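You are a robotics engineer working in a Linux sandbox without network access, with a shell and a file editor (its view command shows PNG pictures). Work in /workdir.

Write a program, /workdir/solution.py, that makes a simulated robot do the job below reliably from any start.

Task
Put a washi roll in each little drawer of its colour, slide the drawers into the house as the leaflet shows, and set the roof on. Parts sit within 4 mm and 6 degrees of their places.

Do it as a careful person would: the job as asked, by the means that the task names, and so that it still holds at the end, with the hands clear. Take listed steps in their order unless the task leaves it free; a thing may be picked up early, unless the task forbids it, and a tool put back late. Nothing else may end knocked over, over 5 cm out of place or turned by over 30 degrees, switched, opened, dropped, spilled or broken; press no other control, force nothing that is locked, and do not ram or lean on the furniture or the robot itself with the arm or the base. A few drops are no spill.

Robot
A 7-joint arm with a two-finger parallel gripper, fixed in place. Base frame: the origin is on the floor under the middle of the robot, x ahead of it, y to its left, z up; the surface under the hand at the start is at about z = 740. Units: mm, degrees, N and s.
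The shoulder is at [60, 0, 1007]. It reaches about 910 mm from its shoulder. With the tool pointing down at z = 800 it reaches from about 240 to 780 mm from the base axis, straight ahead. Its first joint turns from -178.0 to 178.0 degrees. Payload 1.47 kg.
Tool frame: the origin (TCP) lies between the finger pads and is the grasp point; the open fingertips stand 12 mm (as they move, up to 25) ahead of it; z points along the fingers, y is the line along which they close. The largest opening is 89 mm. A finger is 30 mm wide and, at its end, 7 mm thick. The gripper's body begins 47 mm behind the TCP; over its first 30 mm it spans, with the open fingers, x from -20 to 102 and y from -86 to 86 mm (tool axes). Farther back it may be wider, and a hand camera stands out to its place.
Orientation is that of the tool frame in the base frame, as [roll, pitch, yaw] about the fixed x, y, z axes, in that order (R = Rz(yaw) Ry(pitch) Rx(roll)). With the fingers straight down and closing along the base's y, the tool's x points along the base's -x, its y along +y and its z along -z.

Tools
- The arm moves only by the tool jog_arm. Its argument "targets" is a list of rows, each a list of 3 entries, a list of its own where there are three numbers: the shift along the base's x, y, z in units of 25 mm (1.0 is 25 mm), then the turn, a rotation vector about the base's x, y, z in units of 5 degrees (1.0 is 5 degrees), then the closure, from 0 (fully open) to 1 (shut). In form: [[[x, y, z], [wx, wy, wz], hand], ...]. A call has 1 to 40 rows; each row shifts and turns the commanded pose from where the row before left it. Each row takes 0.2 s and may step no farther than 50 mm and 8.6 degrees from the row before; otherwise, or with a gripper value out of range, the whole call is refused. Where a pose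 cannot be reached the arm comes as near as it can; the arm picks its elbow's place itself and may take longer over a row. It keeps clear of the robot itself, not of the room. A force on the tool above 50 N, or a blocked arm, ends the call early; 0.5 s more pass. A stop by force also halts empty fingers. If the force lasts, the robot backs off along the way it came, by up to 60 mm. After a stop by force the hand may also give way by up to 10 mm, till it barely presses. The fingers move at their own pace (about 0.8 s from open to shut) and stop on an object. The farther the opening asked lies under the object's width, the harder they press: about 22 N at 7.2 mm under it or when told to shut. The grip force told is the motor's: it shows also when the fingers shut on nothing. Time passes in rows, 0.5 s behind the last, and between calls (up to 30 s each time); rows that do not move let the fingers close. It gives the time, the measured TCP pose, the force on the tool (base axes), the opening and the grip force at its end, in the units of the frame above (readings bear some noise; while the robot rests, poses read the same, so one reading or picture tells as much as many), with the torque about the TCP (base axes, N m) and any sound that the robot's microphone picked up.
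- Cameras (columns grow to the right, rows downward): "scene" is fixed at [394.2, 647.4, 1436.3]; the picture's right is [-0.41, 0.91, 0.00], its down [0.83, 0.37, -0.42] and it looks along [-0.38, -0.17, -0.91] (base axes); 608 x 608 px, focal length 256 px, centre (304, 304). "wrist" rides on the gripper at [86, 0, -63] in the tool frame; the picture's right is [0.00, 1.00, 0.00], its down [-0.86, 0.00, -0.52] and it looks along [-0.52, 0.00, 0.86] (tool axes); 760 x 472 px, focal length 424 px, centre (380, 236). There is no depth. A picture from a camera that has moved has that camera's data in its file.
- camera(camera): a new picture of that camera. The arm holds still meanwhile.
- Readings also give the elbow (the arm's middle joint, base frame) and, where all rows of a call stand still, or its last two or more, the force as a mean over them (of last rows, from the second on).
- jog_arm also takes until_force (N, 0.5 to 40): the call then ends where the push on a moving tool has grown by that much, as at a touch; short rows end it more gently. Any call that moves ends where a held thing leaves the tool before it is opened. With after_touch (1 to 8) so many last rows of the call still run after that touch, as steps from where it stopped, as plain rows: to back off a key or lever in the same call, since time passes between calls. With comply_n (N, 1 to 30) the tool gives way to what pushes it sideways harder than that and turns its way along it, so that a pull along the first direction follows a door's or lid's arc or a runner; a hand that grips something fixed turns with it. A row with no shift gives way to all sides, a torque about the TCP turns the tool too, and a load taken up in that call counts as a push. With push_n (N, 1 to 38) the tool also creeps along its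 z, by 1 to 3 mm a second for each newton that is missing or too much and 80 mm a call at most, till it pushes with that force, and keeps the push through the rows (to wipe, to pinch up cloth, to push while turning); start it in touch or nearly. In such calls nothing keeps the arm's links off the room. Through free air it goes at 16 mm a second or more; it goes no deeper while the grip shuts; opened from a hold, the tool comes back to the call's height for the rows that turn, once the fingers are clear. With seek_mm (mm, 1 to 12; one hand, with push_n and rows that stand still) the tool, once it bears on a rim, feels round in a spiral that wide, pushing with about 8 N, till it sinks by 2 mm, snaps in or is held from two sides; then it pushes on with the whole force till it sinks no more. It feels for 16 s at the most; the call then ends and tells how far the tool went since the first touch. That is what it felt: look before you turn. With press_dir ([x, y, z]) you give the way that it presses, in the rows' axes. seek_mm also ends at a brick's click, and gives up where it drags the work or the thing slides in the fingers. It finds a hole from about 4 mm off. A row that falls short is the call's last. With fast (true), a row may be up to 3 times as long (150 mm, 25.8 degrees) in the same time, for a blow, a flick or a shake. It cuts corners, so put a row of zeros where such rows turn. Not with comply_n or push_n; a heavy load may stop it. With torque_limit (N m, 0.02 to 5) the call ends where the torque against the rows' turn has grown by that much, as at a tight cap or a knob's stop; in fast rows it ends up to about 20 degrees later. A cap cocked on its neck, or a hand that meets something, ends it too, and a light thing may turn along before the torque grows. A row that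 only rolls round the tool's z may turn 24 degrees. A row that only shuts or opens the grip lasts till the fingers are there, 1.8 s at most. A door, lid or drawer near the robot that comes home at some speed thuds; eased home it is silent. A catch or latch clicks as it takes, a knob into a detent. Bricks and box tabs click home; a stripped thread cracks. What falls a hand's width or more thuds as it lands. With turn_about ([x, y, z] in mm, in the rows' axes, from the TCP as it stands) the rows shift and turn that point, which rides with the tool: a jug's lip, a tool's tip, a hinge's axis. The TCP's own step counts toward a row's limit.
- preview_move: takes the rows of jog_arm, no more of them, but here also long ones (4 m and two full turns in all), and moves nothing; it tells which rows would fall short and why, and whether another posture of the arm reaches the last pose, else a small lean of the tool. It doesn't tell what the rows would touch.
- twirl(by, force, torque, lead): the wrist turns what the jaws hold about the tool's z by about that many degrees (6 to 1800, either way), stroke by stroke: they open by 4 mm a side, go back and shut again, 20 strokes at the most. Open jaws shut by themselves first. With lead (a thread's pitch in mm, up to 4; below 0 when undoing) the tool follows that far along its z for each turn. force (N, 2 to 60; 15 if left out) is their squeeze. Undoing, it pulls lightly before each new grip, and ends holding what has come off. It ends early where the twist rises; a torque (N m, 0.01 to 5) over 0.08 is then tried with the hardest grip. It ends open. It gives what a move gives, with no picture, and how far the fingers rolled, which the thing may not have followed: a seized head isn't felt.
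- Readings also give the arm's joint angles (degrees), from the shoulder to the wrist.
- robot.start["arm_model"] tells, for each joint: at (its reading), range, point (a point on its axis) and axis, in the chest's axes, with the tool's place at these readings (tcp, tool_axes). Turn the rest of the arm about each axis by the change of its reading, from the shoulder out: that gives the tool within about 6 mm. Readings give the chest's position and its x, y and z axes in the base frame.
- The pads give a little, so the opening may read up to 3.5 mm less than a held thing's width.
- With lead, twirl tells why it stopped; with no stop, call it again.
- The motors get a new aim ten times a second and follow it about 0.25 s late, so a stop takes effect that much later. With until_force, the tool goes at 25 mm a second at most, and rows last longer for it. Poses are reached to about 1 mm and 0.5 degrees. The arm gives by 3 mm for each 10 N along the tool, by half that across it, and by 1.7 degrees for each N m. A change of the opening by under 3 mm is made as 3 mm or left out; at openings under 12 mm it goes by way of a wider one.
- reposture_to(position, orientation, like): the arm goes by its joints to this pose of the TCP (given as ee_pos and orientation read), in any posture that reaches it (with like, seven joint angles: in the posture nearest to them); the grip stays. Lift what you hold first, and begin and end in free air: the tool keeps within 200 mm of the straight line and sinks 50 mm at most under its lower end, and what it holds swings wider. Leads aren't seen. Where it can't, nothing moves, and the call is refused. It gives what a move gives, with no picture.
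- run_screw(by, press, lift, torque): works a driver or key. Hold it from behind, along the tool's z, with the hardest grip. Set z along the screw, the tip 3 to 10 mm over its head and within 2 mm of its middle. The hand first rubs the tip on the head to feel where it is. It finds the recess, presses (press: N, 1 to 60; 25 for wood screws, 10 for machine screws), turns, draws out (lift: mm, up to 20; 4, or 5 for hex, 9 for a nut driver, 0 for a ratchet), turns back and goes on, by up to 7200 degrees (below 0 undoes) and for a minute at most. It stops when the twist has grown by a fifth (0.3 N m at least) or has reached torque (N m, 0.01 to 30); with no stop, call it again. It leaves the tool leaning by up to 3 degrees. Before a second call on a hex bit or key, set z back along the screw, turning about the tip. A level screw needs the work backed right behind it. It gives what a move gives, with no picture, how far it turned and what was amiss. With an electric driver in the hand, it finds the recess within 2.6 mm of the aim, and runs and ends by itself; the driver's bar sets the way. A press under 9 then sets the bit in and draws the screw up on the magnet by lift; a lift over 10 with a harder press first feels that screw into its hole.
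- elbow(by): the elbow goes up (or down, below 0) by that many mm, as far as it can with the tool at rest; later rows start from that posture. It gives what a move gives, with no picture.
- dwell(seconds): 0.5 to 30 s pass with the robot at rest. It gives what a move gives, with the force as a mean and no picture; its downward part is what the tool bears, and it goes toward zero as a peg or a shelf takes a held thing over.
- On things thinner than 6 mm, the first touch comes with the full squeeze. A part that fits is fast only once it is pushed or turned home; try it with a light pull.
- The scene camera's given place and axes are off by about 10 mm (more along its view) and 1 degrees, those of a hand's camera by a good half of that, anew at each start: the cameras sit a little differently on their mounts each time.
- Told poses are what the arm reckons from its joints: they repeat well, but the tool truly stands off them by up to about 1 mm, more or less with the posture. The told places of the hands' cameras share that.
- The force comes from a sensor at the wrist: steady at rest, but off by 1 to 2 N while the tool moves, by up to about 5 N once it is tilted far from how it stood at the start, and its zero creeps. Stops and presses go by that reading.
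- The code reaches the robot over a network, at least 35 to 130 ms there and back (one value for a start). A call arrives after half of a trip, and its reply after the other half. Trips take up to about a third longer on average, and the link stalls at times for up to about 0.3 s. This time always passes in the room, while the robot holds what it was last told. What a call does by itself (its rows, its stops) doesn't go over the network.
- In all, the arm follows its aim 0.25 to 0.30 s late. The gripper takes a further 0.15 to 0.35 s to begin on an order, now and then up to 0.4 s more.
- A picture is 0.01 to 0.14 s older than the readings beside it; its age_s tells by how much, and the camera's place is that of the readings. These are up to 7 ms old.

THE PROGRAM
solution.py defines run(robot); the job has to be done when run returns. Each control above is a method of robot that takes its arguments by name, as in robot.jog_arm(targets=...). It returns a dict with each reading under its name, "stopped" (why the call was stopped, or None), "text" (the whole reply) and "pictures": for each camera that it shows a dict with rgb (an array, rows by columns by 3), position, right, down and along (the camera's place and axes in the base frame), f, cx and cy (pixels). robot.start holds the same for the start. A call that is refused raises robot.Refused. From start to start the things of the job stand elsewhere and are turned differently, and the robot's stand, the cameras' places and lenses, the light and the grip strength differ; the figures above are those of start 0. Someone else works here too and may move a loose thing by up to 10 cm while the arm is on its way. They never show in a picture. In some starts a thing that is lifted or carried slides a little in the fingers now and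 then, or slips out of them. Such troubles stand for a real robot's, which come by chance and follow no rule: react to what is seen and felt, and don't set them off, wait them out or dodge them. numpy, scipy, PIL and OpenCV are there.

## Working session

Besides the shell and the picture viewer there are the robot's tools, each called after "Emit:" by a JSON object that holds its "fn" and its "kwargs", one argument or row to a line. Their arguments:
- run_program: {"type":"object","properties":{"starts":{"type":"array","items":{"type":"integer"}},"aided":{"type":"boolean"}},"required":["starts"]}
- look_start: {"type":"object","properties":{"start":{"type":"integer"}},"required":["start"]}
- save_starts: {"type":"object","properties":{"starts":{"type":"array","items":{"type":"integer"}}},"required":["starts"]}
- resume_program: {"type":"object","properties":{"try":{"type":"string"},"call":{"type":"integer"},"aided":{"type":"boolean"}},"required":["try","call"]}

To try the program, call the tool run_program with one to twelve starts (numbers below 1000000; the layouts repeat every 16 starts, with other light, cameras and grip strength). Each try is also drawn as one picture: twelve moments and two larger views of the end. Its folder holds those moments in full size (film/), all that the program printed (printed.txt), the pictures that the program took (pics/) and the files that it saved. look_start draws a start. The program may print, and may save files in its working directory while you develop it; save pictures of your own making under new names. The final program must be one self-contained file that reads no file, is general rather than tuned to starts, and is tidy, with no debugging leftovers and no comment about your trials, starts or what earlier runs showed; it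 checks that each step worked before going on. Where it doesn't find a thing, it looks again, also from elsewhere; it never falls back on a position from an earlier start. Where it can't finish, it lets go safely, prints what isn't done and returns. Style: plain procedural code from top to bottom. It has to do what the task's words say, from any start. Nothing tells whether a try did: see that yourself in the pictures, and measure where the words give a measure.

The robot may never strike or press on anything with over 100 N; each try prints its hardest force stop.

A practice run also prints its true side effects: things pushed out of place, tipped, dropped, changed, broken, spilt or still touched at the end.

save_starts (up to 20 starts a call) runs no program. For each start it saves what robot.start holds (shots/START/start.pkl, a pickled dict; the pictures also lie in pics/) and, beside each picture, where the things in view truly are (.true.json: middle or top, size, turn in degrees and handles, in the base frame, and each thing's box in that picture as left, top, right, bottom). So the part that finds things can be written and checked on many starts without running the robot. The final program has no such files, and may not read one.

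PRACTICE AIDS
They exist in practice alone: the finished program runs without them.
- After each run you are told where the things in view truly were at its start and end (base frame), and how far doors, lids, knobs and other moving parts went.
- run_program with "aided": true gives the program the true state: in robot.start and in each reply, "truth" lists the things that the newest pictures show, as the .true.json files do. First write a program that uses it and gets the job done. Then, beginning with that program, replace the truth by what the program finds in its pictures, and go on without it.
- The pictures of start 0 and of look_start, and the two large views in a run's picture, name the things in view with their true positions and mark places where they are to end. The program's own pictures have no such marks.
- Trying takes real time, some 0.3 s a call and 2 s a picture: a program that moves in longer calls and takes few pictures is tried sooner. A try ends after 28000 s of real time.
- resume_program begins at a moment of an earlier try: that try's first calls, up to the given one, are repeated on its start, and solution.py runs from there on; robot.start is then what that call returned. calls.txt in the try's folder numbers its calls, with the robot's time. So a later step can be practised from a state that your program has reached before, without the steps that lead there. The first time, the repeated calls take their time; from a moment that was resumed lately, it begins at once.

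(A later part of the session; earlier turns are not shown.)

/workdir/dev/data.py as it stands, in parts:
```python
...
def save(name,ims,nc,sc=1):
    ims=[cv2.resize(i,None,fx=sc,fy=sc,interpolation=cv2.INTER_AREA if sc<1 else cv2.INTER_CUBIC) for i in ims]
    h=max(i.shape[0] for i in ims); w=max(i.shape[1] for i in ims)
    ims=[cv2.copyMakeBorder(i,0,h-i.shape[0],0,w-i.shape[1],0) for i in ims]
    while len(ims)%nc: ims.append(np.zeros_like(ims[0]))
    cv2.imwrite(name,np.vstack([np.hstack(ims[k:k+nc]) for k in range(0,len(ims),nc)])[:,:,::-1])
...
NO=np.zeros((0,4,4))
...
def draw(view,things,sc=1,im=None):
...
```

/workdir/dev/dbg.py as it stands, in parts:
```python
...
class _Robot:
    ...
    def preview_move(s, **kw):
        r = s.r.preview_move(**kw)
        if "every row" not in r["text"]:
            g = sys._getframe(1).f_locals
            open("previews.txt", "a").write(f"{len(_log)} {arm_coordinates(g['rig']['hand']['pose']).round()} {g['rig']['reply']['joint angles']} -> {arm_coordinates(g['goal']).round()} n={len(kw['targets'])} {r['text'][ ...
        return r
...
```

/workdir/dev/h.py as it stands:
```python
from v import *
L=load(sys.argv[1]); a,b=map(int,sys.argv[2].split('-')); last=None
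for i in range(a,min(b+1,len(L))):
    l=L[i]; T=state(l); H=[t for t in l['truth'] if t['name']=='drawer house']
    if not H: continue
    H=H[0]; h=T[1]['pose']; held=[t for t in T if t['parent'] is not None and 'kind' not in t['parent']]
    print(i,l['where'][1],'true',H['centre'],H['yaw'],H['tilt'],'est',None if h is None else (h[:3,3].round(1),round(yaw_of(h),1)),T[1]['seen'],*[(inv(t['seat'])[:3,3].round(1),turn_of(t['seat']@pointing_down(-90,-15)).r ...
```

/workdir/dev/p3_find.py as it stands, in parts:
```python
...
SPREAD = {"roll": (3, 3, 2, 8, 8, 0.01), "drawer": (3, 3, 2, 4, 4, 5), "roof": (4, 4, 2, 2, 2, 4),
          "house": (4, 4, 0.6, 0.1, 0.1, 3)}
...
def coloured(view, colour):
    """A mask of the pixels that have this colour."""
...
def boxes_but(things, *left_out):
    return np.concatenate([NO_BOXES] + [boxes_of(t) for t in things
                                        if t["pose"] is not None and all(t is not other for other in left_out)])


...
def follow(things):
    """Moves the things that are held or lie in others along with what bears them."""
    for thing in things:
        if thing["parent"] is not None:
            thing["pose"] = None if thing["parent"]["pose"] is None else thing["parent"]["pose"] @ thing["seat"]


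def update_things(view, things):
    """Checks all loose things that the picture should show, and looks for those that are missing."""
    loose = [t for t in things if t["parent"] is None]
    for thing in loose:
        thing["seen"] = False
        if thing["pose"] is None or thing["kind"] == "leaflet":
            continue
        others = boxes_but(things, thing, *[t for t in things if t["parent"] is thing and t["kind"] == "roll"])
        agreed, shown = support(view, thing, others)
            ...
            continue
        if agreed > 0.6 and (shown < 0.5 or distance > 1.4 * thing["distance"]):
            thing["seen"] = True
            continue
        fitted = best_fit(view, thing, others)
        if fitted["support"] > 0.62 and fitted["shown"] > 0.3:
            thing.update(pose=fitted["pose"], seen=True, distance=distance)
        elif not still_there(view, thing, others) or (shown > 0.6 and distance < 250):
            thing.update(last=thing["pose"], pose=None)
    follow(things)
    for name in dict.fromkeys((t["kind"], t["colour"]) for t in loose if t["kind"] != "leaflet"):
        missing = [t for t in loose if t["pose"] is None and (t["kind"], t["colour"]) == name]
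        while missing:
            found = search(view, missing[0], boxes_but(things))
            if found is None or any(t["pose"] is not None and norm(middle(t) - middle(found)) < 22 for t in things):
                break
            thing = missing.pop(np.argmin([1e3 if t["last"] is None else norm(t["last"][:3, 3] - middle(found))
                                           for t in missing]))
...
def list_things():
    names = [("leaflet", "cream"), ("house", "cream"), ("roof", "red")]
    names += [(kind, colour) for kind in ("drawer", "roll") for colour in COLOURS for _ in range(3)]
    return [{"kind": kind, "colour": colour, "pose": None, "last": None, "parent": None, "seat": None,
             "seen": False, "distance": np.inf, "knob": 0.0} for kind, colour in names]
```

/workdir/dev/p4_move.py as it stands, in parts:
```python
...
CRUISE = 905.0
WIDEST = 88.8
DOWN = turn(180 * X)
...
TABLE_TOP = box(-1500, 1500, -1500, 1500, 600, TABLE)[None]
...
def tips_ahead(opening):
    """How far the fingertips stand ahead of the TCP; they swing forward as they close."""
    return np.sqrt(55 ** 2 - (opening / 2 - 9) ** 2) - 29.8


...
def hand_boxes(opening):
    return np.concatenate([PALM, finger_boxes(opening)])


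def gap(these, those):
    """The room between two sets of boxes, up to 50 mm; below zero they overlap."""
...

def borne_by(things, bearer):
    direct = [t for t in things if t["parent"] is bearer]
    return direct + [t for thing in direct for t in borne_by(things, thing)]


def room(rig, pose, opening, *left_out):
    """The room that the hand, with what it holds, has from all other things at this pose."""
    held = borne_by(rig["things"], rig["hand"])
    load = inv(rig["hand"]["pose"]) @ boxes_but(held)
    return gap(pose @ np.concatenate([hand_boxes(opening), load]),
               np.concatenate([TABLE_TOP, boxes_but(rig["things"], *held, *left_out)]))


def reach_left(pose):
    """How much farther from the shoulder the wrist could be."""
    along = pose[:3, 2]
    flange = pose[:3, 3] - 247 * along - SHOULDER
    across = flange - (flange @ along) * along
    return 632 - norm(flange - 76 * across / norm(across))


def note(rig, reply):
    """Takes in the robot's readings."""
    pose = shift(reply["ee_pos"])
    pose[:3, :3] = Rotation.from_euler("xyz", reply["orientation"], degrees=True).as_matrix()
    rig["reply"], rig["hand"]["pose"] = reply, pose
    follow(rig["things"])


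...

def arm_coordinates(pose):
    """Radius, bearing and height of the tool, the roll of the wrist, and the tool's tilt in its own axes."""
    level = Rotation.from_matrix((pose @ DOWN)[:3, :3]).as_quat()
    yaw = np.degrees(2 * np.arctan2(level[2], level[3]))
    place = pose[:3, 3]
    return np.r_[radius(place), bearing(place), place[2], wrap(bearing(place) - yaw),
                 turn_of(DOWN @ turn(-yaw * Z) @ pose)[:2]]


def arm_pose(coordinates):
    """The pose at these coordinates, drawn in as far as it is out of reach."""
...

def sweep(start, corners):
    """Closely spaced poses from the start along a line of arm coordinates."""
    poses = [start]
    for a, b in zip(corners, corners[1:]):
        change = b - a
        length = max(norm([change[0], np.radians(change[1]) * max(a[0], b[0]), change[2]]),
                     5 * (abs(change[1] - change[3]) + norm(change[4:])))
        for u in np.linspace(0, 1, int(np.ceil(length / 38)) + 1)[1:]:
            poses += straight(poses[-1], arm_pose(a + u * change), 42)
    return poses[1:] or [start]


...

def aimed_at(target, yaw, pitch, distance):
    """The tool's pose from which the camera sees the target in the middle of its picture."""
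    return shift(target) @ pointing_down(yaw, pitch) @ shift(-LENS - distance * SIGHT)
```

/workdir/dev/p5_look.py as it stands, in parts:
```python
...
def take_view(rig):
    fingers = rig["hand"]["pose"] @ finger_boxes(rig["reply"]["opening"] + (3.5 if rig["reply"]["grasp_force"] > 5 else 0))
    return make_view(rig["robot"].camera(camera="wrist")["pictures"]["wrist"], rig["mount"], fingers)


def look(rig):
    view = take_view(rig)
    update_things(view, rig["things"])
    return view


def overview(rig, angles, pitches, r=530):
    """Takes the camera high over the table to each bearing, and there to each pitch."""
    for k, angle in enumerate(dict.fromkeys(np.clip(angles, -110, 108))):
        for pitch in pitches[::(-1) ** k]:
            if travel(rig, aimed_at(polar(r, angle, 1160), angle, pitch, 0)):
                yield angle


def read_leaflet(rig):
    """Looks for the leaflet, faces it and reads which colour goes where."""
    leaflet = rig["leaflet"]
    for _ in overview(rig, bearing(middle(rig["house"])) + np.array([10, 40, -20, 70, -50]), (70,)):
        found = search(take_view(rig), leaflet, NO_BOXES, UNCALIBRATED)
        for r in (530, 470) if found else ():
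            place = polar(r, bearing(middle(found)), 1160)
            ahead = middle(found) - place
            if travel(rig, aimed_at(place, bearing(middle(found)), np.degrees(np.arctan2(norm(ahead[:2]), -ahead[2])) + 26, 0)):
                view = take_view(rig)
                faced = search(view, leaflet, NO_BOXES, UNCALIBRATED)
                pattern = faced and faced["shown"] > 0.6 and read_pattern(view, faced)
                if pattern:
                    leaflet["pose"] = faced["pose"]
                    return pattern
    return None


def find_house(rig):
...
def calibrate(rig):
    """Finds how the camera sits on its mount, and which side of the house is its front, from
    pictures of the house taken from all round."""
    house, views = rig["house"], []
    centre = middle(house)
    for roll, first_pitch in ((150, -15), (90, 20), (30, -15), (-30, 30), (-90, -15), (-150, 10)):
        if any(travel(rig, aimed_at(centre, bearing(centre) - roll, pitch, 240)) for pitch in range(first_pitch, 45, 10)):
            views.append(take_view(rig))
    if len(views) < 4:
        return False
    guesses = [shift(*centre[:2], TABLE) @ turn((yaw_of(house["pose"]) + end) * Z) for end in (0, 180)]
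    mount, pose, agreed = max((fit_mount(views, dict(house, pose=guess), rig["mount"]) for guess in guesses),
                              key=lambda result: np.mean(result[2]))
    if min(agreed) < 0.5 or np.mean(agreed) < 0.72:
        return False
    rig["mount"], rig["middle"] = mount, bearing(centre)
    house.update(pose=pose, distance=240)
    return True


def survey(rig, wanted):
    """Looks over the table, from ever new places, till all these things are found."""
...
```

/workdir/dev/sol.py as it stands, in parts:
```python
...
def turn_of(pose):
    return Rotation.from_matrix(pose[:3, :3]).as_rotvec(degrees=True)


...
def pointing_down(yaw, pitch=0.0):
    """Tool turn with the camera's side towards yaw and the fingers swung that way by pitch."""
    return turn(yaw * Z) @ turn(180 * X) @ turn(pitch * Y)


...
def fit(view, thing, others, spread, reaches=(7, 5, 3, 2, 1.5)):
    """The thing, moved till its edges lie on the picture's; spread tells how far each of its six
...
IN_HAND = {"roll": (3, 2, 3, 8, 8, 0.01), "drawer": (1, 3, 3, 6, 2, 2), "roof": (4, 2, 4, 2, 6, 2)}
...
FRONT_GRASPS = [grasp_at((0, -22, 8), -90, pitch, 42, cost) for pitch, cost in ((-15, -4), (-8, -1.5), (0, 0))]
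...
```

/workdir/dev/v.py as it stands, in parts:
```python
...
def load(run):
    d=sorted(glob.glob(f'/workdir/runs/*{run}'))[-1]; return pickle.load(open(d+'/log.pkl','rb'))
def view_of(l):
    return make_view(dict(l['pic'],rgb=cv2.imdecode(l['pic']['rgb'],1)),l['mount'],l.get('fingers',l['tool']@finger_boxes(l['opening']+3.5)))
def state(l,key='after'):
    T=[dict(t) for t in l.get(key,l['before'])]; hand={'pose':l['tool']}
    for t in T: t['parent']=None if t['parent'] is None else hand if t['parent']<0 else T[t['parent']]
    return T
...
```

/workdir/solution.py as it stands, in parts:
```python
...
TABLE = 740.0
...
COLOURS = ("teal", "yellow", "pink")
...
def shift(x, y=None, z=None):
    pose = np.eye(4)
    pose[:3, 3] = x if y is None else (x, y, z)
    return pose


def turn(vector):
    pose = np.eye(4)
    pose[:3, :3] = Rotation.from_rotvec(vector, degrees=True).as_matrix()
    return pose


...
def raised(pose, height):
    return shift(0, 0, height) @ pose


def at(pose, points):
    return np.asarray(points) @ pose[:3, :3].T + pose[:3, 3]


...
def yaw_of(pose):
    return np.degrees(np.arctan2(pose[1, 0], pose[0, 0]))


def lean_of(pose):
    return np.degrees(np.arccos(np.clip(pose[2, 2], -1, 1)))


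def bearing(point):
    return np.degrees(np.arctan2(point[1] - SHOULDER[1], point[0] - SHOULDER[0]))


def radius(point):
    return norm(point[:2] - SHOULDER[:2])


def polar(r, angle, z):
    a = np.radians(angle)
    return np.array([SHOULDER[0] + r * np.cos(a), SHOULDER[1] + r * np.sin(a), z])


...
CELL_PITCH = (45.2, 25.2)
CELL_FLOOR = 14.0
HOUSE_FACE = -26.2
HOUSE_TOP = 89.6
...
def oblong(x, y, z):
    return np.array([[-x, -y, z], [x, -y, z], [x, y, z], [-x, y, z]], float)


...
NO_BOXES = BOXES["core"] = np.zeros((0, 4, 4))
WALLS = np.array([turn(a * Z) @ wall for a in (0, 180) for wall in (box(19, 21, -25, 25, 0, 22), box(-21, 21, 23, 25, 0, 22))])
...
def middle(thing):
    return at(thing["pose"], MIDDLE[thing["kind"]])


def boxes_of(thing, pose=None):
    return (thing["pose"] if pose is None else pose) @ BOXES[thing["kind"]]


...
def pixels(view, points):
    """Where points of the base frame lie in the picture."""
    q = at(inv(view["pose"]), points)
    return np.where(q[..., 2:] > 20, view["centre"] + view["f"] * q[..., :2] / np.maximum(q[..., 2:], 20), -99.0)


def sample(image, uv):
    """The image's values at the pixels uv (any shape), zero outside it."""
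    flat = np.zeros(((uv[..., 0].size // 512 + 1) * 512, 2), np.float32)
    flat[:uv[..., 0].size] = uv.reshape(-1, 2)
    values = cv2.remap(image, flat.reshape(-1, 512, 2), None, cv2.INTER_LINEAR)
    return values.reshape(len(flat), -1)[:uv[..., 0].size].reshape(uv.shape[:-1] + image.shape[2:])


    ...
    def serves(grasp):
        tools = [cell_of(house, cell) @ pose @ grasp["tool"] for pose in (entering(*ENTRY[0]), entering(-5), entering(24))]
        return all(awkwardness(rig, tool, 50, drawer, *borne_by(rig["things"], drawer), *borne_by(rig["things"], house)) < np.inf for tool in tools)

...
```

View /workdir/dev/t.png

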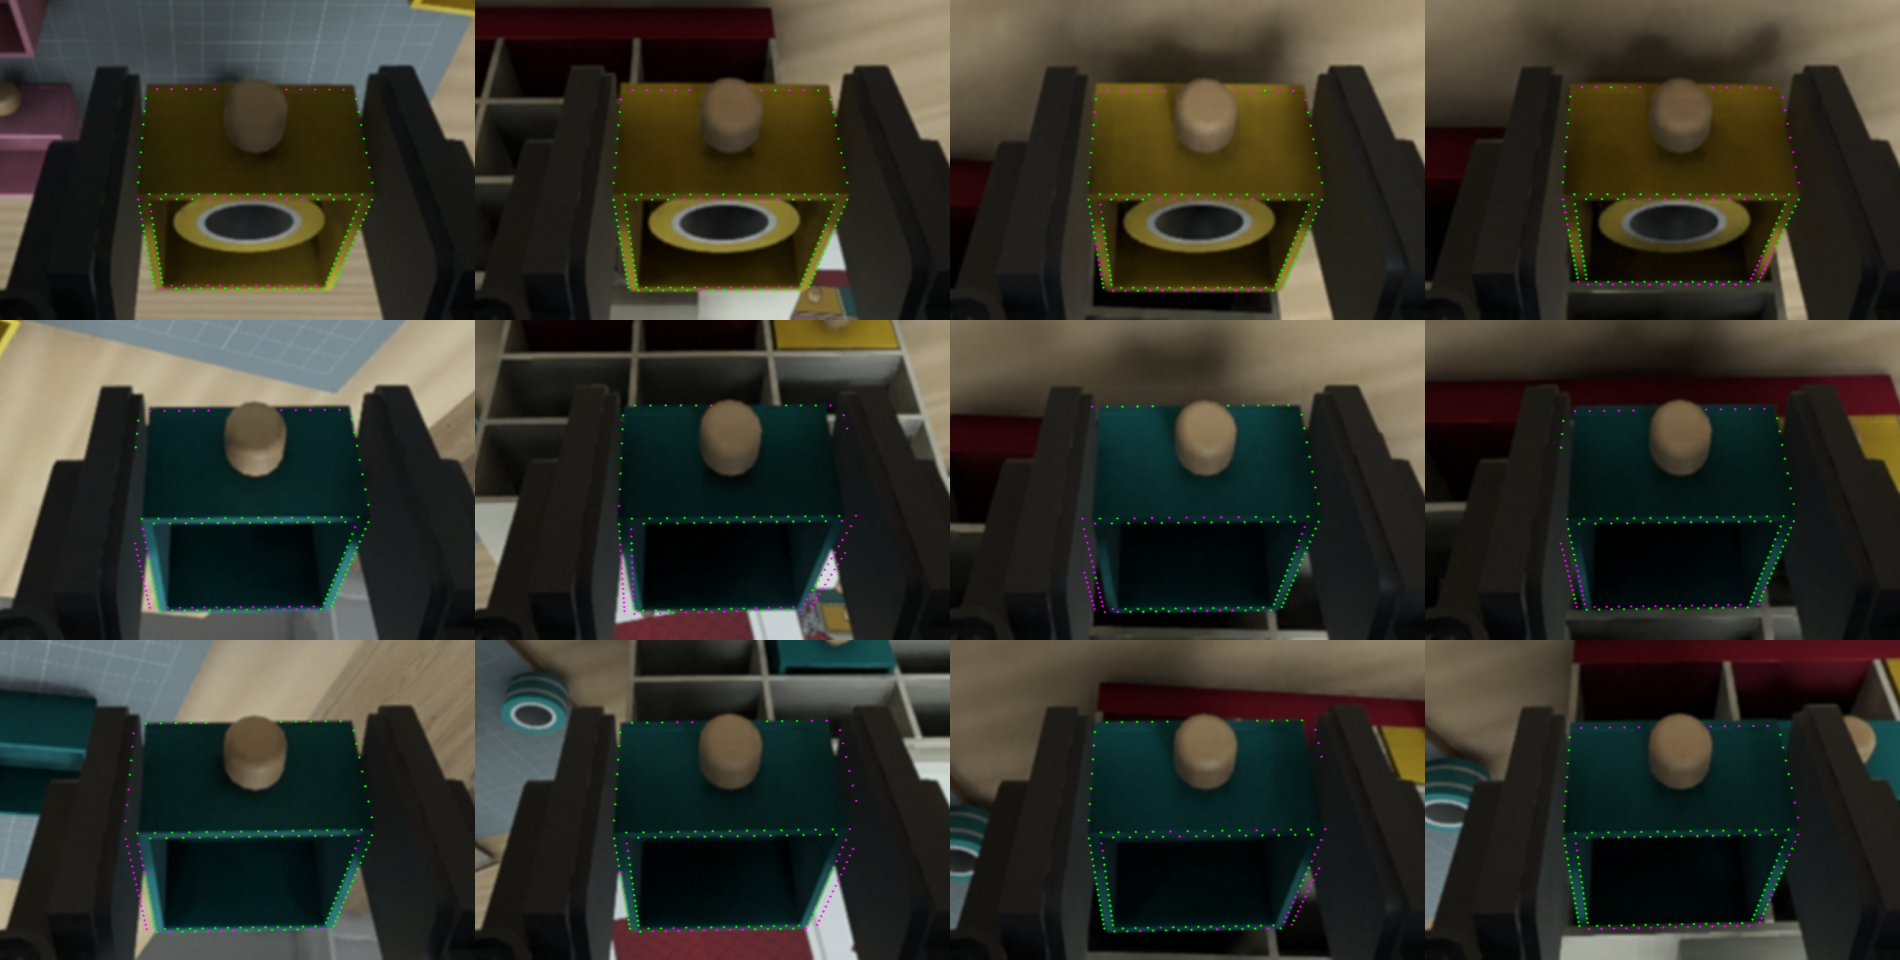

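```bash
cd /workdir/dev && cat > t13.py <<'EOF'
from v import *
L=load('32'); ims=[]
for grp in ((23,24,25,26),(37,38,39,40),(48,49,50,51)):
    for i in grp:
        l=L[i]; T=state(l,'before'); t=[t for t in T if t['parent'] is not None and 'kind' not in t['parent']][0]
        v=view_of(l); out=[]
        for c in (-0.6,0,0.6):
            S=np.diag([(l['opening']+c)/42,1,1,1])
            t['pose']=l['tool']@inv(FRONT_GRASPS[0]['tool'])@S
            f=fit(v,t,NO,IN_HAND['drawer']); s=inv(f['pose']@inv(S))@l['tool']
            out.append('%s %s %.2f'%(s[:3,3].round(2),turn_of(inv(s)@pointing_down(-90,-15)).round(1),f['support']))
            if c==0: ims.append(draw(v,[f],2)[500:944,460:1120])
        print(i,l['opening'],' | '.join(out))
print(FRONT_GRASPS[0]['tool'][:3,3])
save('t.png',ims,4,0.72)
EOF
python t13.py
```

```text
23 40.0 [  0.  -28.4  31.3] [-0.4  0.1  0.2] 0.76 | [  0.2 -29.8  32. ] [-0.3 -0.   0.2] 0.82 | [  0.3 -31.1  32.7] [-0.2 -0.1  0.2] 0.80
24 40.0 [ -0.2 -27.9  32. ] [-0.5 -0.1  0.3] 0.81 | [  0.  -29.1  32.6] [-0.2 -0.2  0.3] 0.83 | [  0.2 -30.4  33.2] [ 0.1 -0.2  0.2] 0.80
25 40.0 [ -0.2 -28.2  31.7] [-0.4 -0.   0.3] 0.81 | [ -0.1 -29.4  32.3] [-0.3 -0.1  0.3] 0.81 | [  0.1 -30.9  33.1] [-0.2 -0.3  0.3] 0.77
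26 40.0 [ -0.1 -28.3  31.5] [-0.2 -0.3  0.4] 0.70 | [  0.1 -29.4  32.1] [-0.1 -0.4  0.3] 0.71 | [  0.2 -30.9  32.7] [-0.2 -0.1  0.3] 0.66
37 38.4 [  0.2 -28.2  30.5] [ 0.1  0.4 -0.2] 0.82 | [  0.4 -29.7  31.2] [ 0.1  0.3 -0.2] 0.90 | [  0.5 -30.9  31.7] [ 0.   0.4 -0.2] 0.85
38 38.4 [ -0.6 -28.   30.8] [ 0.1  0.3 -0.1] 0.85 | [ -0.4 -29.2  31.3] [ 0.3  0.4 -0.1] 0.87 | [ -0.3 -30.8  32. ] [ 0.2  0.4 -0.1] 0.81
39 38.4 [ -0.  -27.9  30.5] [ 0.   0.6 -0.3] 0.75 | [  0.1 -29.3  31.1] [ 0.1  0.4 -0.1] 0.84 | [  0.3 -30.5  31.7] [ 0.4  0.3 -0.1] 0.82
40 38.4 [  0.2 -28.1  30.7] [ 0.1  0.7 -0.1] 0.80 | [  0.4 -29.   31.1] [0.3 0.6 0. ] 0.83 | [  0.5 -30.9  32. ] [ 0.3  0.3 -0. ] 0.79
48 39.6 [  0.4 -27.2  31.2] [ 0.4 -0.2 -0.2] 0.85 | [  0.6 -28.8  32. ] [ 0.5 -0.5 -0.1] 0.92 | [  0.7 -30.1  32.6] [ 0.5 -0.6 -0.1] 0.89
49 39.6 [ -0.4 -26.6  31.1] [ 0.6 -0.2 -0. ] 0.87 | [ -0.2 -28.   31.8] [ 0.7 -0.4 -0. ] 0.90 | [ -0.1 -29.5  32.5] [ 0.7 -0.6  0. ] 0.86
50 39.6 [ -0.3 -27.2  31.3] [ 0.4 -0.2 -0.1] 0.82 | [ -0.2 -28.4  31.9] [ 0.4 -0.4 -0.1] 0.86 | [ -0.  -29.9  32.6] [ 0.5 -0.6 -0. ] 0.85
51 39.6 [  0.3 -27.2  31.2] [1.  0.7 0.4] 0.67 | [  0.4 -28.5  31.8] [1.  0.4 0.3] 0.72 | [  0.6 -29.1  32.1] [0.9 0.3 0.2] 0.76
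[  0.  -28.2  31.1]
```

```bash
cd /workdir/dev && python - <<'EOF'
from v import *
np.set_printoptions(precision=2)
L=load('32')
print(L[20]['pic']['position'],L[20]['pic']['right'].tolist(),L[20]['pic'].keys())
for i in list(range(19,28))+list(range(35,42)):
    l=L[i]; v=view_of(l); d=inv(l['tool'])@v['told']
    print(i,l['where'][1],d[:3,3],turn_of(d),l['pic'].get('age_s'))
s=pickle.load(open('/workdir/shots/0/start.pkl','rb')); print(s.keys()); print({k:v for k,v in s['pictures']['wrist'].items() if k!='rgb'})
EOF
```

```text
[-218.4  633.5  899.8] [0.8812, 0.4727, -0.0084] dict_keys(['position', 'right', 'down', 'along', 'f', 'cx', 'cy', 'age_s', 'rgb'])
19 fill:964 [ 85.78  -0.27 -62.27] [-24.42 -24.43  87.54] 0.03
20 fill:975 [ 85.93   0.1  -62.36] [-24.39 -24.35  87.58] 0.035
21 pick:911 [ 86.9   -0.32 -62.81] [-24.46 -24.34  87.56] 0.037
22 pick:911 [ 86.69  -0.46 -62.37] [-24.47 -24.36  87.56] 0.034
23 pick:923 [ 86.41   0.06 -62.63] [-24.35 -24.42  87.58] 0.038
24 insert:1008 [ 87.11  -0.31 -62.16] [-24.39 -24.38  87.51] 0.04
25 insert:1012 [ 86.77  -0.29 -62.13] [-24.49 -24.41  87.59] 0.052
26 insert:1014 [ 86.6   -0.34 -62.53] [-24.44 -24.32  87.57] 0.031
27 insert:1017 [ 86.56  -0.05 -62.44] [-24.42 -24.44  87.55] 0.045
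35 pick:911 [ 86.     0.37 -62.23] [-24.47 -24.37  87.53] 0.045
36 pick:911 [ 86.63   0.38 -62.09] [-24.42 -24.42  87.51] 0.038
37 pick:923 [ 86.45   0.07 -62.74] [-24.41 -24.39  87.55] 0.026
38 insert:1008 [ 86.75  -0.74 -62.64] [-24.4  -24.39  87.61] 0.054
39 insert:1012 [ 86.61  -0.13 -62.68] [-24.41 -24.44  87.57] 0.054
40 insert:1014 [ 86.48  -0.08 -62.54] [-24.41 -24.37  87.54] 0.028
41 insert:1017 [ 86.61  -0.34 -62.68] [-24.4  -24.39  87.59] 0.031
dict_keys(['stopped', 'text', 'clock', 'ee_pos', 'orientation', 'force', 'moment', 'opening', 'grasp_force', 'joint angles', 'elbow', 'chest position', 'chest axes', 'pictures', 'arm_model'])
{'position': array([-104.5,  502.5, 1107.6]), 'right': array([ 0.,  1., -0.]), 'down': array([ 0.86, -0.  ,  0.52]), 'along': array([ 0.52, -0.  , -0.86]), 'f': 423.9, 'cx': 380.0, 'cy': 236.0, 'age_s': 0.048}
```

```bash
cd /workdir/dev
python - <<'EOF'
s=open('p4_move.py').read()
a=s.index('def note'); b=s.index('def arm_coordinates')
s=s[:a]+'''def require(condition, trouble):
    if not condition:
        raise RuntimeError(trouble)


def name_of(thing):
    return thing["kind"] if thing["colour"] not in COLOURS else f"{thing['colour']} {thing['kind']}"


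def load_of(rig):
    return next((thing for thing in rig["things"] if thing["parent"] is rig["hand"]), None)


def note(rig, reply):
    """Takes in the robot's readings."""
    pose = shift(reply["ee_pos"])
    pose[:3, :3] = Rotation.from_euler("xyz", reply["orientation"], degrees=True).as_matrix()
    rig["reply"], rig["hand"]["pose"] = reply, pose
    follow(rig["things"])
    load = load_of(rig)
    if load and (reply["opening"] < rig["width"] - 5.5 or "left the tool" in str(reply["stopped"])):
        lose(load, rig["things"])
        require(False, f"the {name_of(load)} slipped out of the fingers")


def rows_through(rig, poses):
    return [[list((b - a)[:3, 3] / 25), list(turn_of(b @ inv(a)) / 5), rig["closure"]]
            for a, b in zip([rig["hand"]["pose"]] + poses, poses)]


def straight(start, goal, step):
    spin = turn_of(inv(start) @ goal)
    count = int(max(norm((goal - start)[:3, 3]) / step, 5 * norm(spin) / step)) + 1
    return [shift(u * (goal - start)[:3, 3]) @ start @ turn(u * spin) for u in np.arange(1, count + 1) / count]


def pass_through(rig, poses, **limits):
    """Runs through the poses and comes to rest; false if the arm was stopped or fell short."""
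    for first in range(0, len(poses), 38):
        part = poses[first:first + 38]
        note(rig, rig["robot"].jog_arm(targets=rows_through(rig, part + part[-1:] * 2), **limits))
        if rig["reply"]["stopped"] or norm((rig["hand"]["pose"] - part[-1])[:3, 3]) > 6:
            return False
    return True


def glide(rig, *goals, step=20, **limits):
    """Moves on straight lines from goal to goal."""
    starts = (rig["hand"]["pose"],) + goals
    return pass_through(rig, [pose for a, b in zip(starts, goals) for pose in straight(a, b, step)], **limits)


def settle(rig, goal, point):
    """Brings the tool onto a pose so exactly that this point of the tool is where it should be."""
    for _ in range(4):
        glide(rig, goal, step=3)
        error = inv(rig["hand"]["pose"]) @ goal
        if norm(at(error, point) - point) < 0.3 and norm(turn_of(error)) < 0.5:
            break


def set_fingers(rig, opening):
    closure = 1 - float(np.clip(opening / WIDEST, 0, 1))
    if closure != rig["closure"]:
        rig["closure"] = closure
        pass_through(rig, [rig["hand"]["pose"]] * 3)


'''+s[b:]
a=s.index('def sweep'); b=s.index('def aimed_at')
s=s[:a]+'''def sweep(start, corners, step):
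    """Closely spaced poses from the start along a line of arm coordinates."""
    poses = [start]
    for a, b in zip(corners, corners[1:]):
        change = b - a
        length = max(norm([change[0], np.radians(change[1]) * max(a[0], b[0]), change[2]]),
                     4 * (abs(change[1] - change[3]) + norm(change[4:])))
        for u in np.linspace(0, 1, int(np.ceil(length / step - 0.01)) + 1)[1:]:
            poses += straight(poses[-1], arm_pose(a + u * change), 42)
    return poses[1:] or [start]


def over_table(rig, point, margin):
    return cv2.pointPolygonTest(rig["table"], (float(point[0]), float(point[1])), True) > margin


def detours(rig, start, end):
    """Ways past the house's corners that stay over the table, the shortest first."""
    corners = at(rig["house"]["pose"], oblong(130, 95, 0)) if rig["house"]["pose"] is not None else []
    ways = [way for count in range(3) for way in itertools.permutations([c for c in corners if over_table(rig, c, -15)], count)]
    return sorted(ways, key=lambda way: norm(np.diff([start, *way, end], axis=0)[:, :2], axis=1).sum())


def routes(rig, goal):
    """Ways to the goal, the best first. A load goes low and slowly, so that it falls softly if it
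    slips. The tool is tilted little while it rolls, so that the wrist doesn't flip over."""
    here, load = rig["hand"]["pose"], load_of(rig)
    step = 22 if load else 34
    start, end = arm_coordinates(here), arm_coordinates(goal)
    start[3] += 360 * round((rig["reply"]["joint angles"][6] - start[3]) / 360)
    rolls = sorted((roll for roll in end[3] + np.array([-360, 0, 360]) if abs(roll) < 192),
                   key=lambda roll: abs(roll - start[3]) + 20 * max(abs(roll) - 172, 0))
    if abs(rolls[0] - start[3]) < 25 and (norm((goal - here)[:3, 3]) < 130 or min(start[2], end[2]) > CRUISE):
        yield sweep(here, [start, np.r_[end[:3], rolls[0], end[4:]]], step)
    plans = [(CRUISE, (), r) for r in (None, 500, 420, 580)]
    if load:
        plans[:0] = [(TABLE + clear + start[2] - load["pose"][2, 3], way, None)
                     for clear in (42, 58) for way in detours(rig, here[:3, 3], goal[:3, 3])]
    for (height, way, r), end[3] in itertools.product(plans, rolls):
        legs = []
        for low in (start, end):
            high = np.r_[low[:2], height if load and height < CRUISE else max(low[2], height), low[3:]]
            upright = np.r_[r or low[0], high[1:4], low[4:] * min(1, 16 / (norm(low[4:]) + 1e-9))]
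            clear_of_mast = [np.r_[r, min(low[1], 95), high[2], np.clip(low[3], -150, 60), upright[4:]]] if r else []
            legs.append([low, high, upright] + clear_of_mast)
        between = [np.r_[radius(corner), bearing(corner), (legs[0][-1] * (1 - u) + legs[1][-1] * u)[2:]]
                   for corner, u in zip(way, np.linspace(0, 1, len(way) + 2)[1:])]
        yield sweep(here, legs[0] + between + legs[1][::-1], step)


def travel(rig, *goals):
    """Goes to the first of the goals to which there is a way that is clear of all known things and
    that the arm can follow. Gives that goal's number, or None."""
    opening = rig["reply"]["opening"]
    for number, goal in enumerate(goals):
        if reach_left(goal) < 0 or room(rig, goal, opening) < 2:
            continue
        margin = min(8, room(rig, rig["hand"]["pose"], opening) - 1, room(rig, goal, opening) - 1)
        clear = (poses for poses in routes(rig, goal) if all(room(rig, pose, opening) > margin for pose in poses))
        for poses in clear:
            outline = poses[::-(len(poses) // 40 + 1)][::-1]
            if "every row" in rig["robot"].preview_move(targets=rows_through(rig, outline))["text"]:
                require(pass_through(rig, poses), "the arm was stopped on its way")
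                return number
    return None


'''+s[b:]
open('p4_move.py','w').write(s)

s=open('p5_look.py').read()
s=s.replace("            if travel(rig, aimed_at(polar(r, angle, 1160), angle, pitch, 0)):","            if travel(rig, aimed_at(polar(r, angle, 1160), angle, pitch, 0)) is not None:")
s=s.replace('''            if travel(rig, aimed_at(place, bearing(middle(found)), np.degrees(np.arctan2(norm(ahead[:2]), -ahead[2])) + 26, 0)):
''','''            pitch = np.degrees(np.arctan2(norm(ahead[:2]), -ahead[2])) + 26
            if travel(rig, aimed_at(place, bearing(place), pitch, 0)) is not None:
''')
s=s.replace('''        if any(travel(rig, aimed_at(centre, bearing(centre) - roll, pitch, 240)) for pitch in range(first_pitch, 45, 10)):
''','''        poses = [aimed_at(centre, bearing(centre) - roll, pitch, 240) for pitch in range(first_pitch, 45, 10)]
        if travel(rig, *poses) is not None:
''')
open('p5_look.py','w').write(s)

s=open('p3_find.py').read()
s=s.replace('''def update_things(view, things):''','''def borne_by(things, bearer):
    direct = [thing for thing in things if thing["parent"] is bearer]
    return direct + [thing for one in direct for thing in borne_by(things, one)]


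def attach(thing, parent, pose):
    thing.update(pose=pose, parent=parent, seat=None if parent is None else inv(parent["pose"]) @ pose)


def lose(thing, things):
    thing.update(last=thing["pose"], pose=None, parent=None)
    follow(things)


def update_things(view, things):''')
s=s.replace('''            thing.update(last=thing["pose"], pose=None)
''','''            lose(thing, things)
''')
open('p3_find.py','w').write(s)
s=open('p4_move.py').read()
a=s.index('def borne_by'); b=s.index('def room')
s=s[:a]+s[b:]
open('p4_move.py','w').write(s)
EOF
cat > p6_hand.py <<'EOF'
# ---------------------------------------------------------------- taking things and putting them down

HOVER = 65.0
HELD = {"roll": (1.5, 1.5, 1.5, 4, 4, 0.01), "drawer": (0.5, 0.5, 0.5, 1, 0.5, 0.5), "roof": (1.5, 1, 1.5, 1, 2, 1)}


def grasp_at(point, yaw, pitch, width, cost=0.0, slide=0.0, askew=0.0):
    """A grasp, with the fingertips' edge through the point of the thing: the tool's pose in the
    thing's frame, and the thing's in the tool's once the fingers have squared it up."""
    tool, square = (shift(point) @ pointing_down(yaw, pitch) @ turn(a * X) @ shift(slide, 0, -tips_ahead(width))
                    for a in (askew, 0))
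    return {"tool": tool, "seat": inv(square), "width": width, "cost": cost + abs(pitch) / 8 + abs(askew) / 2,
            "span": width / np.cos(np.radians(askew)) + abs(askew) / 2}


ROLL_GRASPS = [grasp_at(7.5 * Z, yaw, pitch, 30, slide=slide) for yaw in range(0, 360, 15)
               for pitch, slide in ((0, 0), (12, 0), (-12, 0), (24, 5), (-24, -5), (34, 8))]
FRONT_GRASPS = [grasp_at((0, -22, 8), -90, pitch, 42, cost) for pitch, cost in ((-15, -4), (-8, -1.5), (0, 0))]
DRAWER_GRASPS = [grasp_at((x, y, 7 + abs(pitch) / 5), yaw + end, pitch, width, cost)
                 for x, y, yaw, width, cost in ((0, 0, 90, 42, 0), (0, -18, 90, 42, 1), (0, 18, 90, 42, 1),
                                                (-22.5, 0, 0, 50, 4), (22.5, 0, 0, 50, 4))
                 for end in (0, 180) for pitch in (0, 12, -12, 24)]
ROOF_GRASPS = [grasp_at(22 * Z, yaw, pitch, 57.2, askew=askew) for yaw in (0, 180)
               for pitch in (0, 10, -10, 20, -20, 30) for askew in (0, 5, -5, 10, -10, 15, -15)]


def awkwardness(rig, tool, opening, *left_out):
    """How ill the hand would stand at this pose and above it; infinite if it can't."""
    reach = min(reach_left(tool), reach_left(raised(tool, HOVER)))
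    lean = lean_of(tool @ DOWN)
    if reach < 2 or lean > 42:
        return np.inf
    free = gap(tool @ hand_boxes(opening), boxes_but(rig["things"], *left_out))
    if free < 2 or gap(tool @ hand_boxes(opening), TABLE_TOP) < 1.5:
        return np.inf
    roll = abs(arm_coordinates(tool)[3])
    return max(8 - free, 0) + lean / 10 + roll / 90 + max(roll - 150, 0) / 10 + max(15 - reach, 0) / 5


def easiest(rig, tools, opening, *left_out):
    ranked = sorted((awkwardness(rig, tool, opening, *left_out), k) for k, tool in enumerate(tools))
    return [tools[k] for ill, k in ranked if ill < np.inf]


def with_contents(rig, thing):
    return [thing] + borne_by(rig["things"], thing)


def rank_grasps(rig, thing, grasps, serves, *left_out):
    """The grasps that the hand has room for and that serve the purpose, the best first."""
    ranked, left_out = [], with_contents(rig, thing) + list(left_out)
    for grasp in grasps:
        ill, opening = min((awkwardness(rig, thing["pose"] @ grasp["tool"], grasp["span"] + spare, *left_out) + cost,
                            grasp["span"] + spare) for spare, cost in ((14, 0), (7, 2)))
        if ill < np.inf:
            ranked.append(dict(grasp, cost=grasp["cost"] + ill, opening=opening))
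    return list(itertools.islice((g for g in sorted(ranked, key=lambda g: g["cost"]) if serves(g["seat"])), 8))


def has_moved(thing, pose, by):
    return (thing["pose"] is None or norm(middle(thing) - middle(dict(thing, pose=pose))) > by
            or norm(turn_of(inv(pose) @ thing["pose"])) > 2 * by)


def find(rig, thing):
    """Makes sure that the thing's place is known: looks round where it last was, then everywhere."""
    if thing["pose"] is None and thing["last"] is not None:
        place = thing["last"][:3, 3]
        for _ in overview(rig, [bearing(place)], (31, 20), np.clip(radius(place), 400, 600)):
            look(rig)
            if thing["pose"] is not None:
                break
    require(thing["pose"] is not None or survey(rig, [thing]), f"the {name_of(thing)} can't be found")


def let_go(rig, thing):
    """Opens the fingers a little and counts the thing as loose where it is."""
    attach(thing, None, thing["pose"])
    thing["distance"] = np.inf
    set_fingers(rig, rig["width"] + 8)


def check_hold(rig, thing):
    """Takes a picture and measures in it how the held thing sits in the fingers.
    A drawer gives in the grip, so its model is narrowed to the opening."""
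    view, spread = take_view(rig), np.array(HELD[thing["kind"]])
    squeezed = thing["kind"] == "drawer" and rig["width"] == 42
    squeeze = np.diag([min(rig["reply"]["opening"] - 0.2, 42) / 42 if squeezed else 1, 1, 1, 1])
    model = dict(thing, pose=thing["pose"] @ squeeze)
    held = fit(view, model, NO_BOXES, spread)
    if held["support"] < 0.75:
        slid = fit(view, model, NO_BOXES, 6 * spread, (24, 18, 12, 9, 7, 5, 3, 2, 1.5))
        held = slid if slid["support"] > held["support"] + 0.05 else held
    require(held["support"] > 0.5, f"the {name_of(thing)} doesn't sit right in the fingers")
    attach(thing, rig["hand"], held["pose"] @ inv(squeeze))
    follow(rig["things"])
    update_things(view, rig["things"])
    return view


def pick(rig, thing, grasps, serves):
    """Takes the thing and lifts it, checking on the way down that it still lies there."""
    find(rig, thing)
    ranked = rank_grasps(rig, thing, grasps, serves)
    number = travel(rig, *[raised(thing["pose"] @ grasp["tool"], HOVER) for grasp in ranked])
    require(number is not None, f"the {name_of(thing)} can't be taken as it lies")
    grasp = ranked[number]
    set_fingers(rig, grasp["opening"])
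    for height in (HOVER if thing["kind"] == "roof" else 30, 0):
        planned = thing["pose"]
        look(rig)
        require(thing["seen"] and not has_moved(thing, planned, 8), f"the {name_of(thing)} isn't where it was")
        tool = thing["pose"] @ grasp["tool"]
        require(awkwardness(rig, tool, grasp["opening"] - 2, *with_contents(rig, thing)) < np.inf, "something is in the way")
        require(glide(rig, raised(tool, height), step=10, until_force=6), "the fingers met something")
    rig["width"] = grasp["width"]
    set_fingers(rig, grasp["width"] - 8)
    require(abs(rig["reply"]["opening"] - grasp["width"] + 1) < 4, f"the fingers missed the {name_of(thing)}")
    attach(thing, rig["hand"], rig["hand"]["pose"] @ (grasp["seat"] if thing["kind"] == "roof" else
                                                     inv(rig["hand"]["pose"]) @ thing["pose"]))
    glide(rig, raised(rig["hand"]["pose"], 38), step=12)
    check_hold(rig, thing)


def come_above(rig, target, tools, height):
    """Carries the load to above the best of the tool poses that tools() gives, till a picture from
    there shows the target unmoved. Gives that pose as it is then."""
    load = load_of(rig)
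    for _ in range(4):
        find(rig, target)
        planned = target["pose"]
        require(travel(rig, *[raised(tool, height) for tool in tools()[:8]]) is not None,
                f"the {name_of(target)} can't be reached with the {name_of(load)}")
        check_hold(rig, load)
        if target["seen"] and not has_moved(target, planned, 8) and tools():
            return min(tools(), key=lambda tool: norm(turn_of(inv(rig["hand"]["pose"]) @ tool)))
    require(False, f"the {name_of(target)} doesn't show where it should")


EOF
cat > p7_job.py <<'EOF'
# ---------------------------------------------------------------- rolls into drawers

def drop_poses(rig, drawer, seat):
    """Tool poses that hold a roll over the drawer's middle, with the fingers just above its rim."""
    height = 24 - at(inv(seat), oblong(15, 24, tips_ahead(30)))[:, 2].min()
    poses = [raised(drawer["pose"] @ shift(0, 0, 2) @ turn(yaw * Z) @ inv(seat), height - 2) for yaw in range(0, 360, 20)]
    return easiest(rig, poses, 38, drawer, *borne_by(rig["things"], rig["hand"]))


def roll_in(view, drawer):
    """The pose of a roll that lies flat in the drawer, in the drawer's frame, or None."""
    core = max((fit(view, dict(drawer, kind="core", pose=drawer["pose"] @ shift(x, y, 2)), drawer["pose"] @ WALLS,
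                    (3, 3, 0.7, 2, 2, 0.01)) for x in (-3, 0, 3) for y in (-7, -3.5, 0, 3.5, 7)), key=lambda t: t["support"])
    return inv(drawer["pose"]) @ core["pose"] if core["support"] > 0.6 else None


def fill(rig, drawer, roll):
    """Puts the roll into the drawer."""
    pick(rig, roll, ROLL_GRASPS, lambda seat: drop_poses(rig, drawer, seat))
    goal = come_above(rig, drawer, lambda: drop_poses(rig, drawer, roll["seat"]), 40)
    require(glide(rig, goal, step=10, until_force=6), "the roll met something above its drawer")
    let_go(rig, roll)
    attach(roll, drawer, drawer["pose"] @ shift(0, 0, 2))
    glide(rig, raised(goal, 45))
    view = look(rig)
    seat = drawer["pose"] is not None and roll_in(view, drawer)
    print("seat", seat[:3, 3].round(1) if np.ndim(seat) else seat, "lean", round(lean_of(drawer["pose"])))


# ---------------------------------------------------------------- drawers into the house

ENTRY = ((-4, 2.0, 8), (1.2, 2.0, 8), (2.2, 0.5, 8), (5, 0.7, 6), (9, 0.6, 0))


def sill_of(rig, cell):
    """The frame at the middle of a cell's sill, with y into the house."""
    return rig["house"]["pose"] @ shift((cell[1] - 1) * CELL_PITCH[0], HOUSE_FACE, CELL_FLOOR + cell[0] * CELL_PITCH[1])


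def entering(depth, play=0.6, tilt=0.0):
    """A drawer's pose in a sill's frame: one of its upper far corners is this deep inside and this
    far from ceiling and wall, and the drawer is tilted so that this corner leads."""
    return shift(21.6 - play, depth, 23.2 - play) @ turn(0.6 * tilt * Z) @ turn(-tilt * X) @ shift(-21, -25, -22)


def can_enter(rig, drawer, cell, seat, *left_out):
    """Whether there is reach and room to bring the drawer into the cell when it is held so."""
    left_out = with_contents(rig, drawer) + list(left_out)
    others = boxes_but(rig["things"], *left_out, *with_contents(rig, rig["house"]))
    poses = [sill_of(rig, cell) @ entering(*stage) for stage in (ENTRY[0], (-10,), (22,))]
    return all(awkwardness(rig, pose @ inv(seat), 50, *left_out) < np.inf and gap(boxes_of(drawer, pose), others) > 4
               for pose in poses)


def measure_house(rig, view, reaches=(7, 5, 3, 2, 1.5)):
    """Fits the house to a picture that shows a part of it; false if it doesn't fit."""
    house = rig["house"]
    fitted = fit(view, house, boxes_but(rig["things"], house), SPREAD["house"], reaches)
    if fitted["support"] > 0.55:
        house["pose"] = fitted["pose"]
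        follow(rig["things"])
    return fitted["support"] > 0.55


def slide_in(rig, drawer, cell):
    """Brings the drawer half way into the cell, a corner first, and lets it go there."""
    house = rig["house"]

    def tool_for(*stage):
        return sill_of(rig, cell) @ entering(*stage) @ inv(drawer["seat"])

    def report(tag, stage):
        d = inv(sill_of(rig, cell) @ entering(*stage)) @ drawer["pose"]
        print(tag, at(d, [21, 25, 22]).round(1) - [21, 25, 22], turn_of(d).round(1), rig["reply"].get("mean force"), end=" | ")

    pick(rig, drawer, FRONT_GRASPS, lambda seat: can_enter(rig, drawer, cell, seat))
    for _ in range(5):
        find(rig, house)
        require(travel(rig, raised(tool_for(-10), 55)) is not None, "the house can't be reached with the drawer")
        planned = house["pose"]
        view = check_hold(rig, drawer)
        if house["pose"] is None or not measure_house(rig, view) or has_moved(house, planned, 6):
            if house["pose"] is planned:
                lose(house, rig["things"])
            continue
        glide(rig, tool_for(-10, *ENTRY[0][1:]), step=12)
        for stage in ENTRY:
            settle(rig, tool_for(*stage), at(drawer["seat"], [21, 25, 22]))
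            report(stage[0], stage)
        planned = house["pose"]
        if measure_house(rig, take_view(rig), (16, 12, 9, 7, 5, 3, 2, 1.5)) and not has_moved(house, planned, 2.5):
            break
        print("MISSED")
        glide(rig, tool_for(-10), step=6)
    else:
        require(False, f"the {name_of(drawer)} doesn't go into its cell")
    house["pose"] = planned
    depth = max(d for d in range(22, 29) if d == 22 or gap(tool_for(d) @ hand_boxes(50), boxes_of(house)) > 2.5)
    glide(rig, tool_for(depth), step=4)
    report(depth, (depth,))
    print()
    let_go(rig, drawer)
    attach(drawer, house, drawer["pose"])
    glide(rig, shift(-38 * house["pose"][:3, 1]) @ rig["hand"]["pose"], step=10)


def stands_out(view, rig, cell, colour):
    """How far a drawer of this colour stands out of the cell, going by the lower edge of its
    front, or None if there is none."""
    mask, depths = coloured(view, colour).astype(np.float32), np.arange(-3, 40, 0.5)
    strips = [[[[x, -out, side * z] for x in (-18, -15, -12, -9, 9, 12, 15, 18) for z in (0.7, 1.5, 2.5)]
               for out in depths] for side in (1, -1)]
    above, below = sample(mask, pixels(view, at(sill_of(rig, cell), strips))).mean(2)
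    return depths[np.argmax(above - below)] if max(above - below) > 0.55 else None


def face_cell(rig, cell):
    """A picture of the cell from in front and above, with the house measured in it."""
    house = rig["house"]
    for _ in range(3):
        find(rig, house)
        front = at(sill_of(rig, cell), [0, -5, 5])
        poses = [aimed_at(front, yaw_of(house["pose"]) - 90, pitch, 210) for pitch in (-12, -6, 0, 6, 12)]
        require(travel(rig, *poses) is not None, "the house's front can't be looked at")
        planned, view = house["pose"], look(rig)
        if house["pose"] is not None and measure_house(rig, view, (16, 12, 9, 7, 5, 3, 2, 1.5)) and not has_moved(house, planned, 25):
            return view
        if house["pose"] is planned:
            lose(house, rig["things"])
    require(False, "the house doesn't show where it should")


def push_home(rig, drawer, cell):
    """Pushes the drawer by its knob, with shut fingers, till a picture shows it flush."""
    for _ in range(4):
        out = stands_out(face_cell(rig, cell), rig, cell, drawer["colour"])
        print("out", out, end=" ")
        if out is None:
            lose(drawer, rig["things"])
        require(out is not None, f"the {name_of(drawer)} isn't in its cell")
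        attach(drawer, rig["house"], sill_of(rig, cell) @ shift(0, 25 - out, 0))
        if out < 2.2:
            print()
            return
        start, end = (sill_of(rig, cell) @ shift(0, -11 - y, 6) @ pointing_down(-90) @ shift(15, 0, -tips_ahead(0))
                      for y in (out + 6, 0.5))
        set_fingers(rig, 0)
        require(travel(rig, raised(start, 25)) is not None, "there is no room to push the drawer")
        glide(rig, start, step=10, until_force=6) and glide(rig, end, step=4, until_force=8)
        attach(drawer, rig["house"], sill_of(rig, cell) @ shift(0, 25, 0))
        glide(rig, shift(-12 * rig["house"]["pose"][:3, 1]) @ rig["hand"]["pose"])
    require(False, f"the {name_of(drawer)} doesn't go home")


# ---------------------------------------------------------------- the roof

def roof_poses(rig, seat):
    poses = [rig["house"]["pose"] @ shift(0, 0, HOUSE_TOP) @ turn(yaw * Z) @ inv(seat) for yaw in (0, 180)]
    return easiest(rig, poses, 66, *with_contents(rig, rig["roof"]))


def set_roof(rig):
    roof, house = rig["roof"], rig["house"]
    pick(rig, roof, ROOF_GRASPS, lambda seat: roof_poses(rig, seat))
    print("roof seat", inv(roof["seat"])[:3, 3].round(1), turn_of(roof["seat"] @ DOWN).round(1))
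    travel(rig, *[raised(tool, 50) @ shift(-70, 0, 0) for tool in roof_poses(rig, roof["seat"])])
    print(measure_house(rig, check_hold(rig, roof)))
    goal = min(roof_poses(rig, roof["seat"]), key=lambda tool: norm(turn_of(inv(rig["hand"]["pose"]) @ tool)))
    glide(rig, raised(goal, 25))
    print(measure_house(rig, check_hold(rig, roof)))
    goal = min(roof_poses(rig, roof["seat"]), key=lambda tool: norm(turn_of(inv(rig["hand"]["pose"]) @ tool)))
    settle(rig, raised(goal, 11), roof["seat"][:3, 3])
    glide(rig, raised(goal, -2), step=2, until_force=4)
    print("roof at", (inv(house["pose"]) @ roof["pose"])[:3, 3].round(1), rig["reply"]["force"])
    let_go(rig, roof)
    glide(rig, raised(rig["hand"]["pose"], 60))
    look(rig)
    travel(rig, aimed_at(middle(roof), bearing(middle(roof)), 20, 240))
    look(rig)
    print("roof at", (inv(house["pose"]) @ roof["pose"])[:3, 3].round(1))


def run(robot):
    things = list_things()
    rig = {"robot": robot, "things": things, "leaflet": things[0], "house": things[1], "roof": things[2],
           "hand": {}, "closure": 0.0, "mount": np.eye(4)}
    note(rig, robot.start)
    pattern = find_house(rig) and read_leaflet(rig)
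    print(pattern and "".join(c[0] for c in pattern.values()))
    print("calibrated", calibrate(rig), "survey", survey(rig, things))
    rig["table"] = cv2.convexHull(np.float32([t["pose"][:2, 3] for t in things]))
    for cell in ((0, 0), (0, 1), (1, 1), (1, 2), (2, 2), (2, 0), None):
        try:
            if cell is None:
                set_roof(rig)
                break
            drawers = [t for t in things if t["kind"] == "drawer" and t["parent"] is None and t["pose"] is not None]
            drawer = min((t for t in drawers if rank_grasps(rig, t, FRONT_GRASPS, lambda seat: can_enter(rig, t, cell, seat))), key=lambda t: -lean_of(t["pose"]))
            if cell[1] == 0:
                fill(rig, drawer, next(t for t in things if t["kind"] == "roll" and t["parent"] is None and t["colour"] == drawer["colour"]))
            slide_in(rig, drawer, cell)
            push_home(rig, drawer, cell)
        except (RuntimeError, ValueError) as trouble:
            print(trouble)
            if load_of(rig):
                let_go(rig, load_of(rig))
            glide(rig, raised(rig["hand"]["pose"], 60))
EOF
./build.sh dbg
```

```text
(no output)
```

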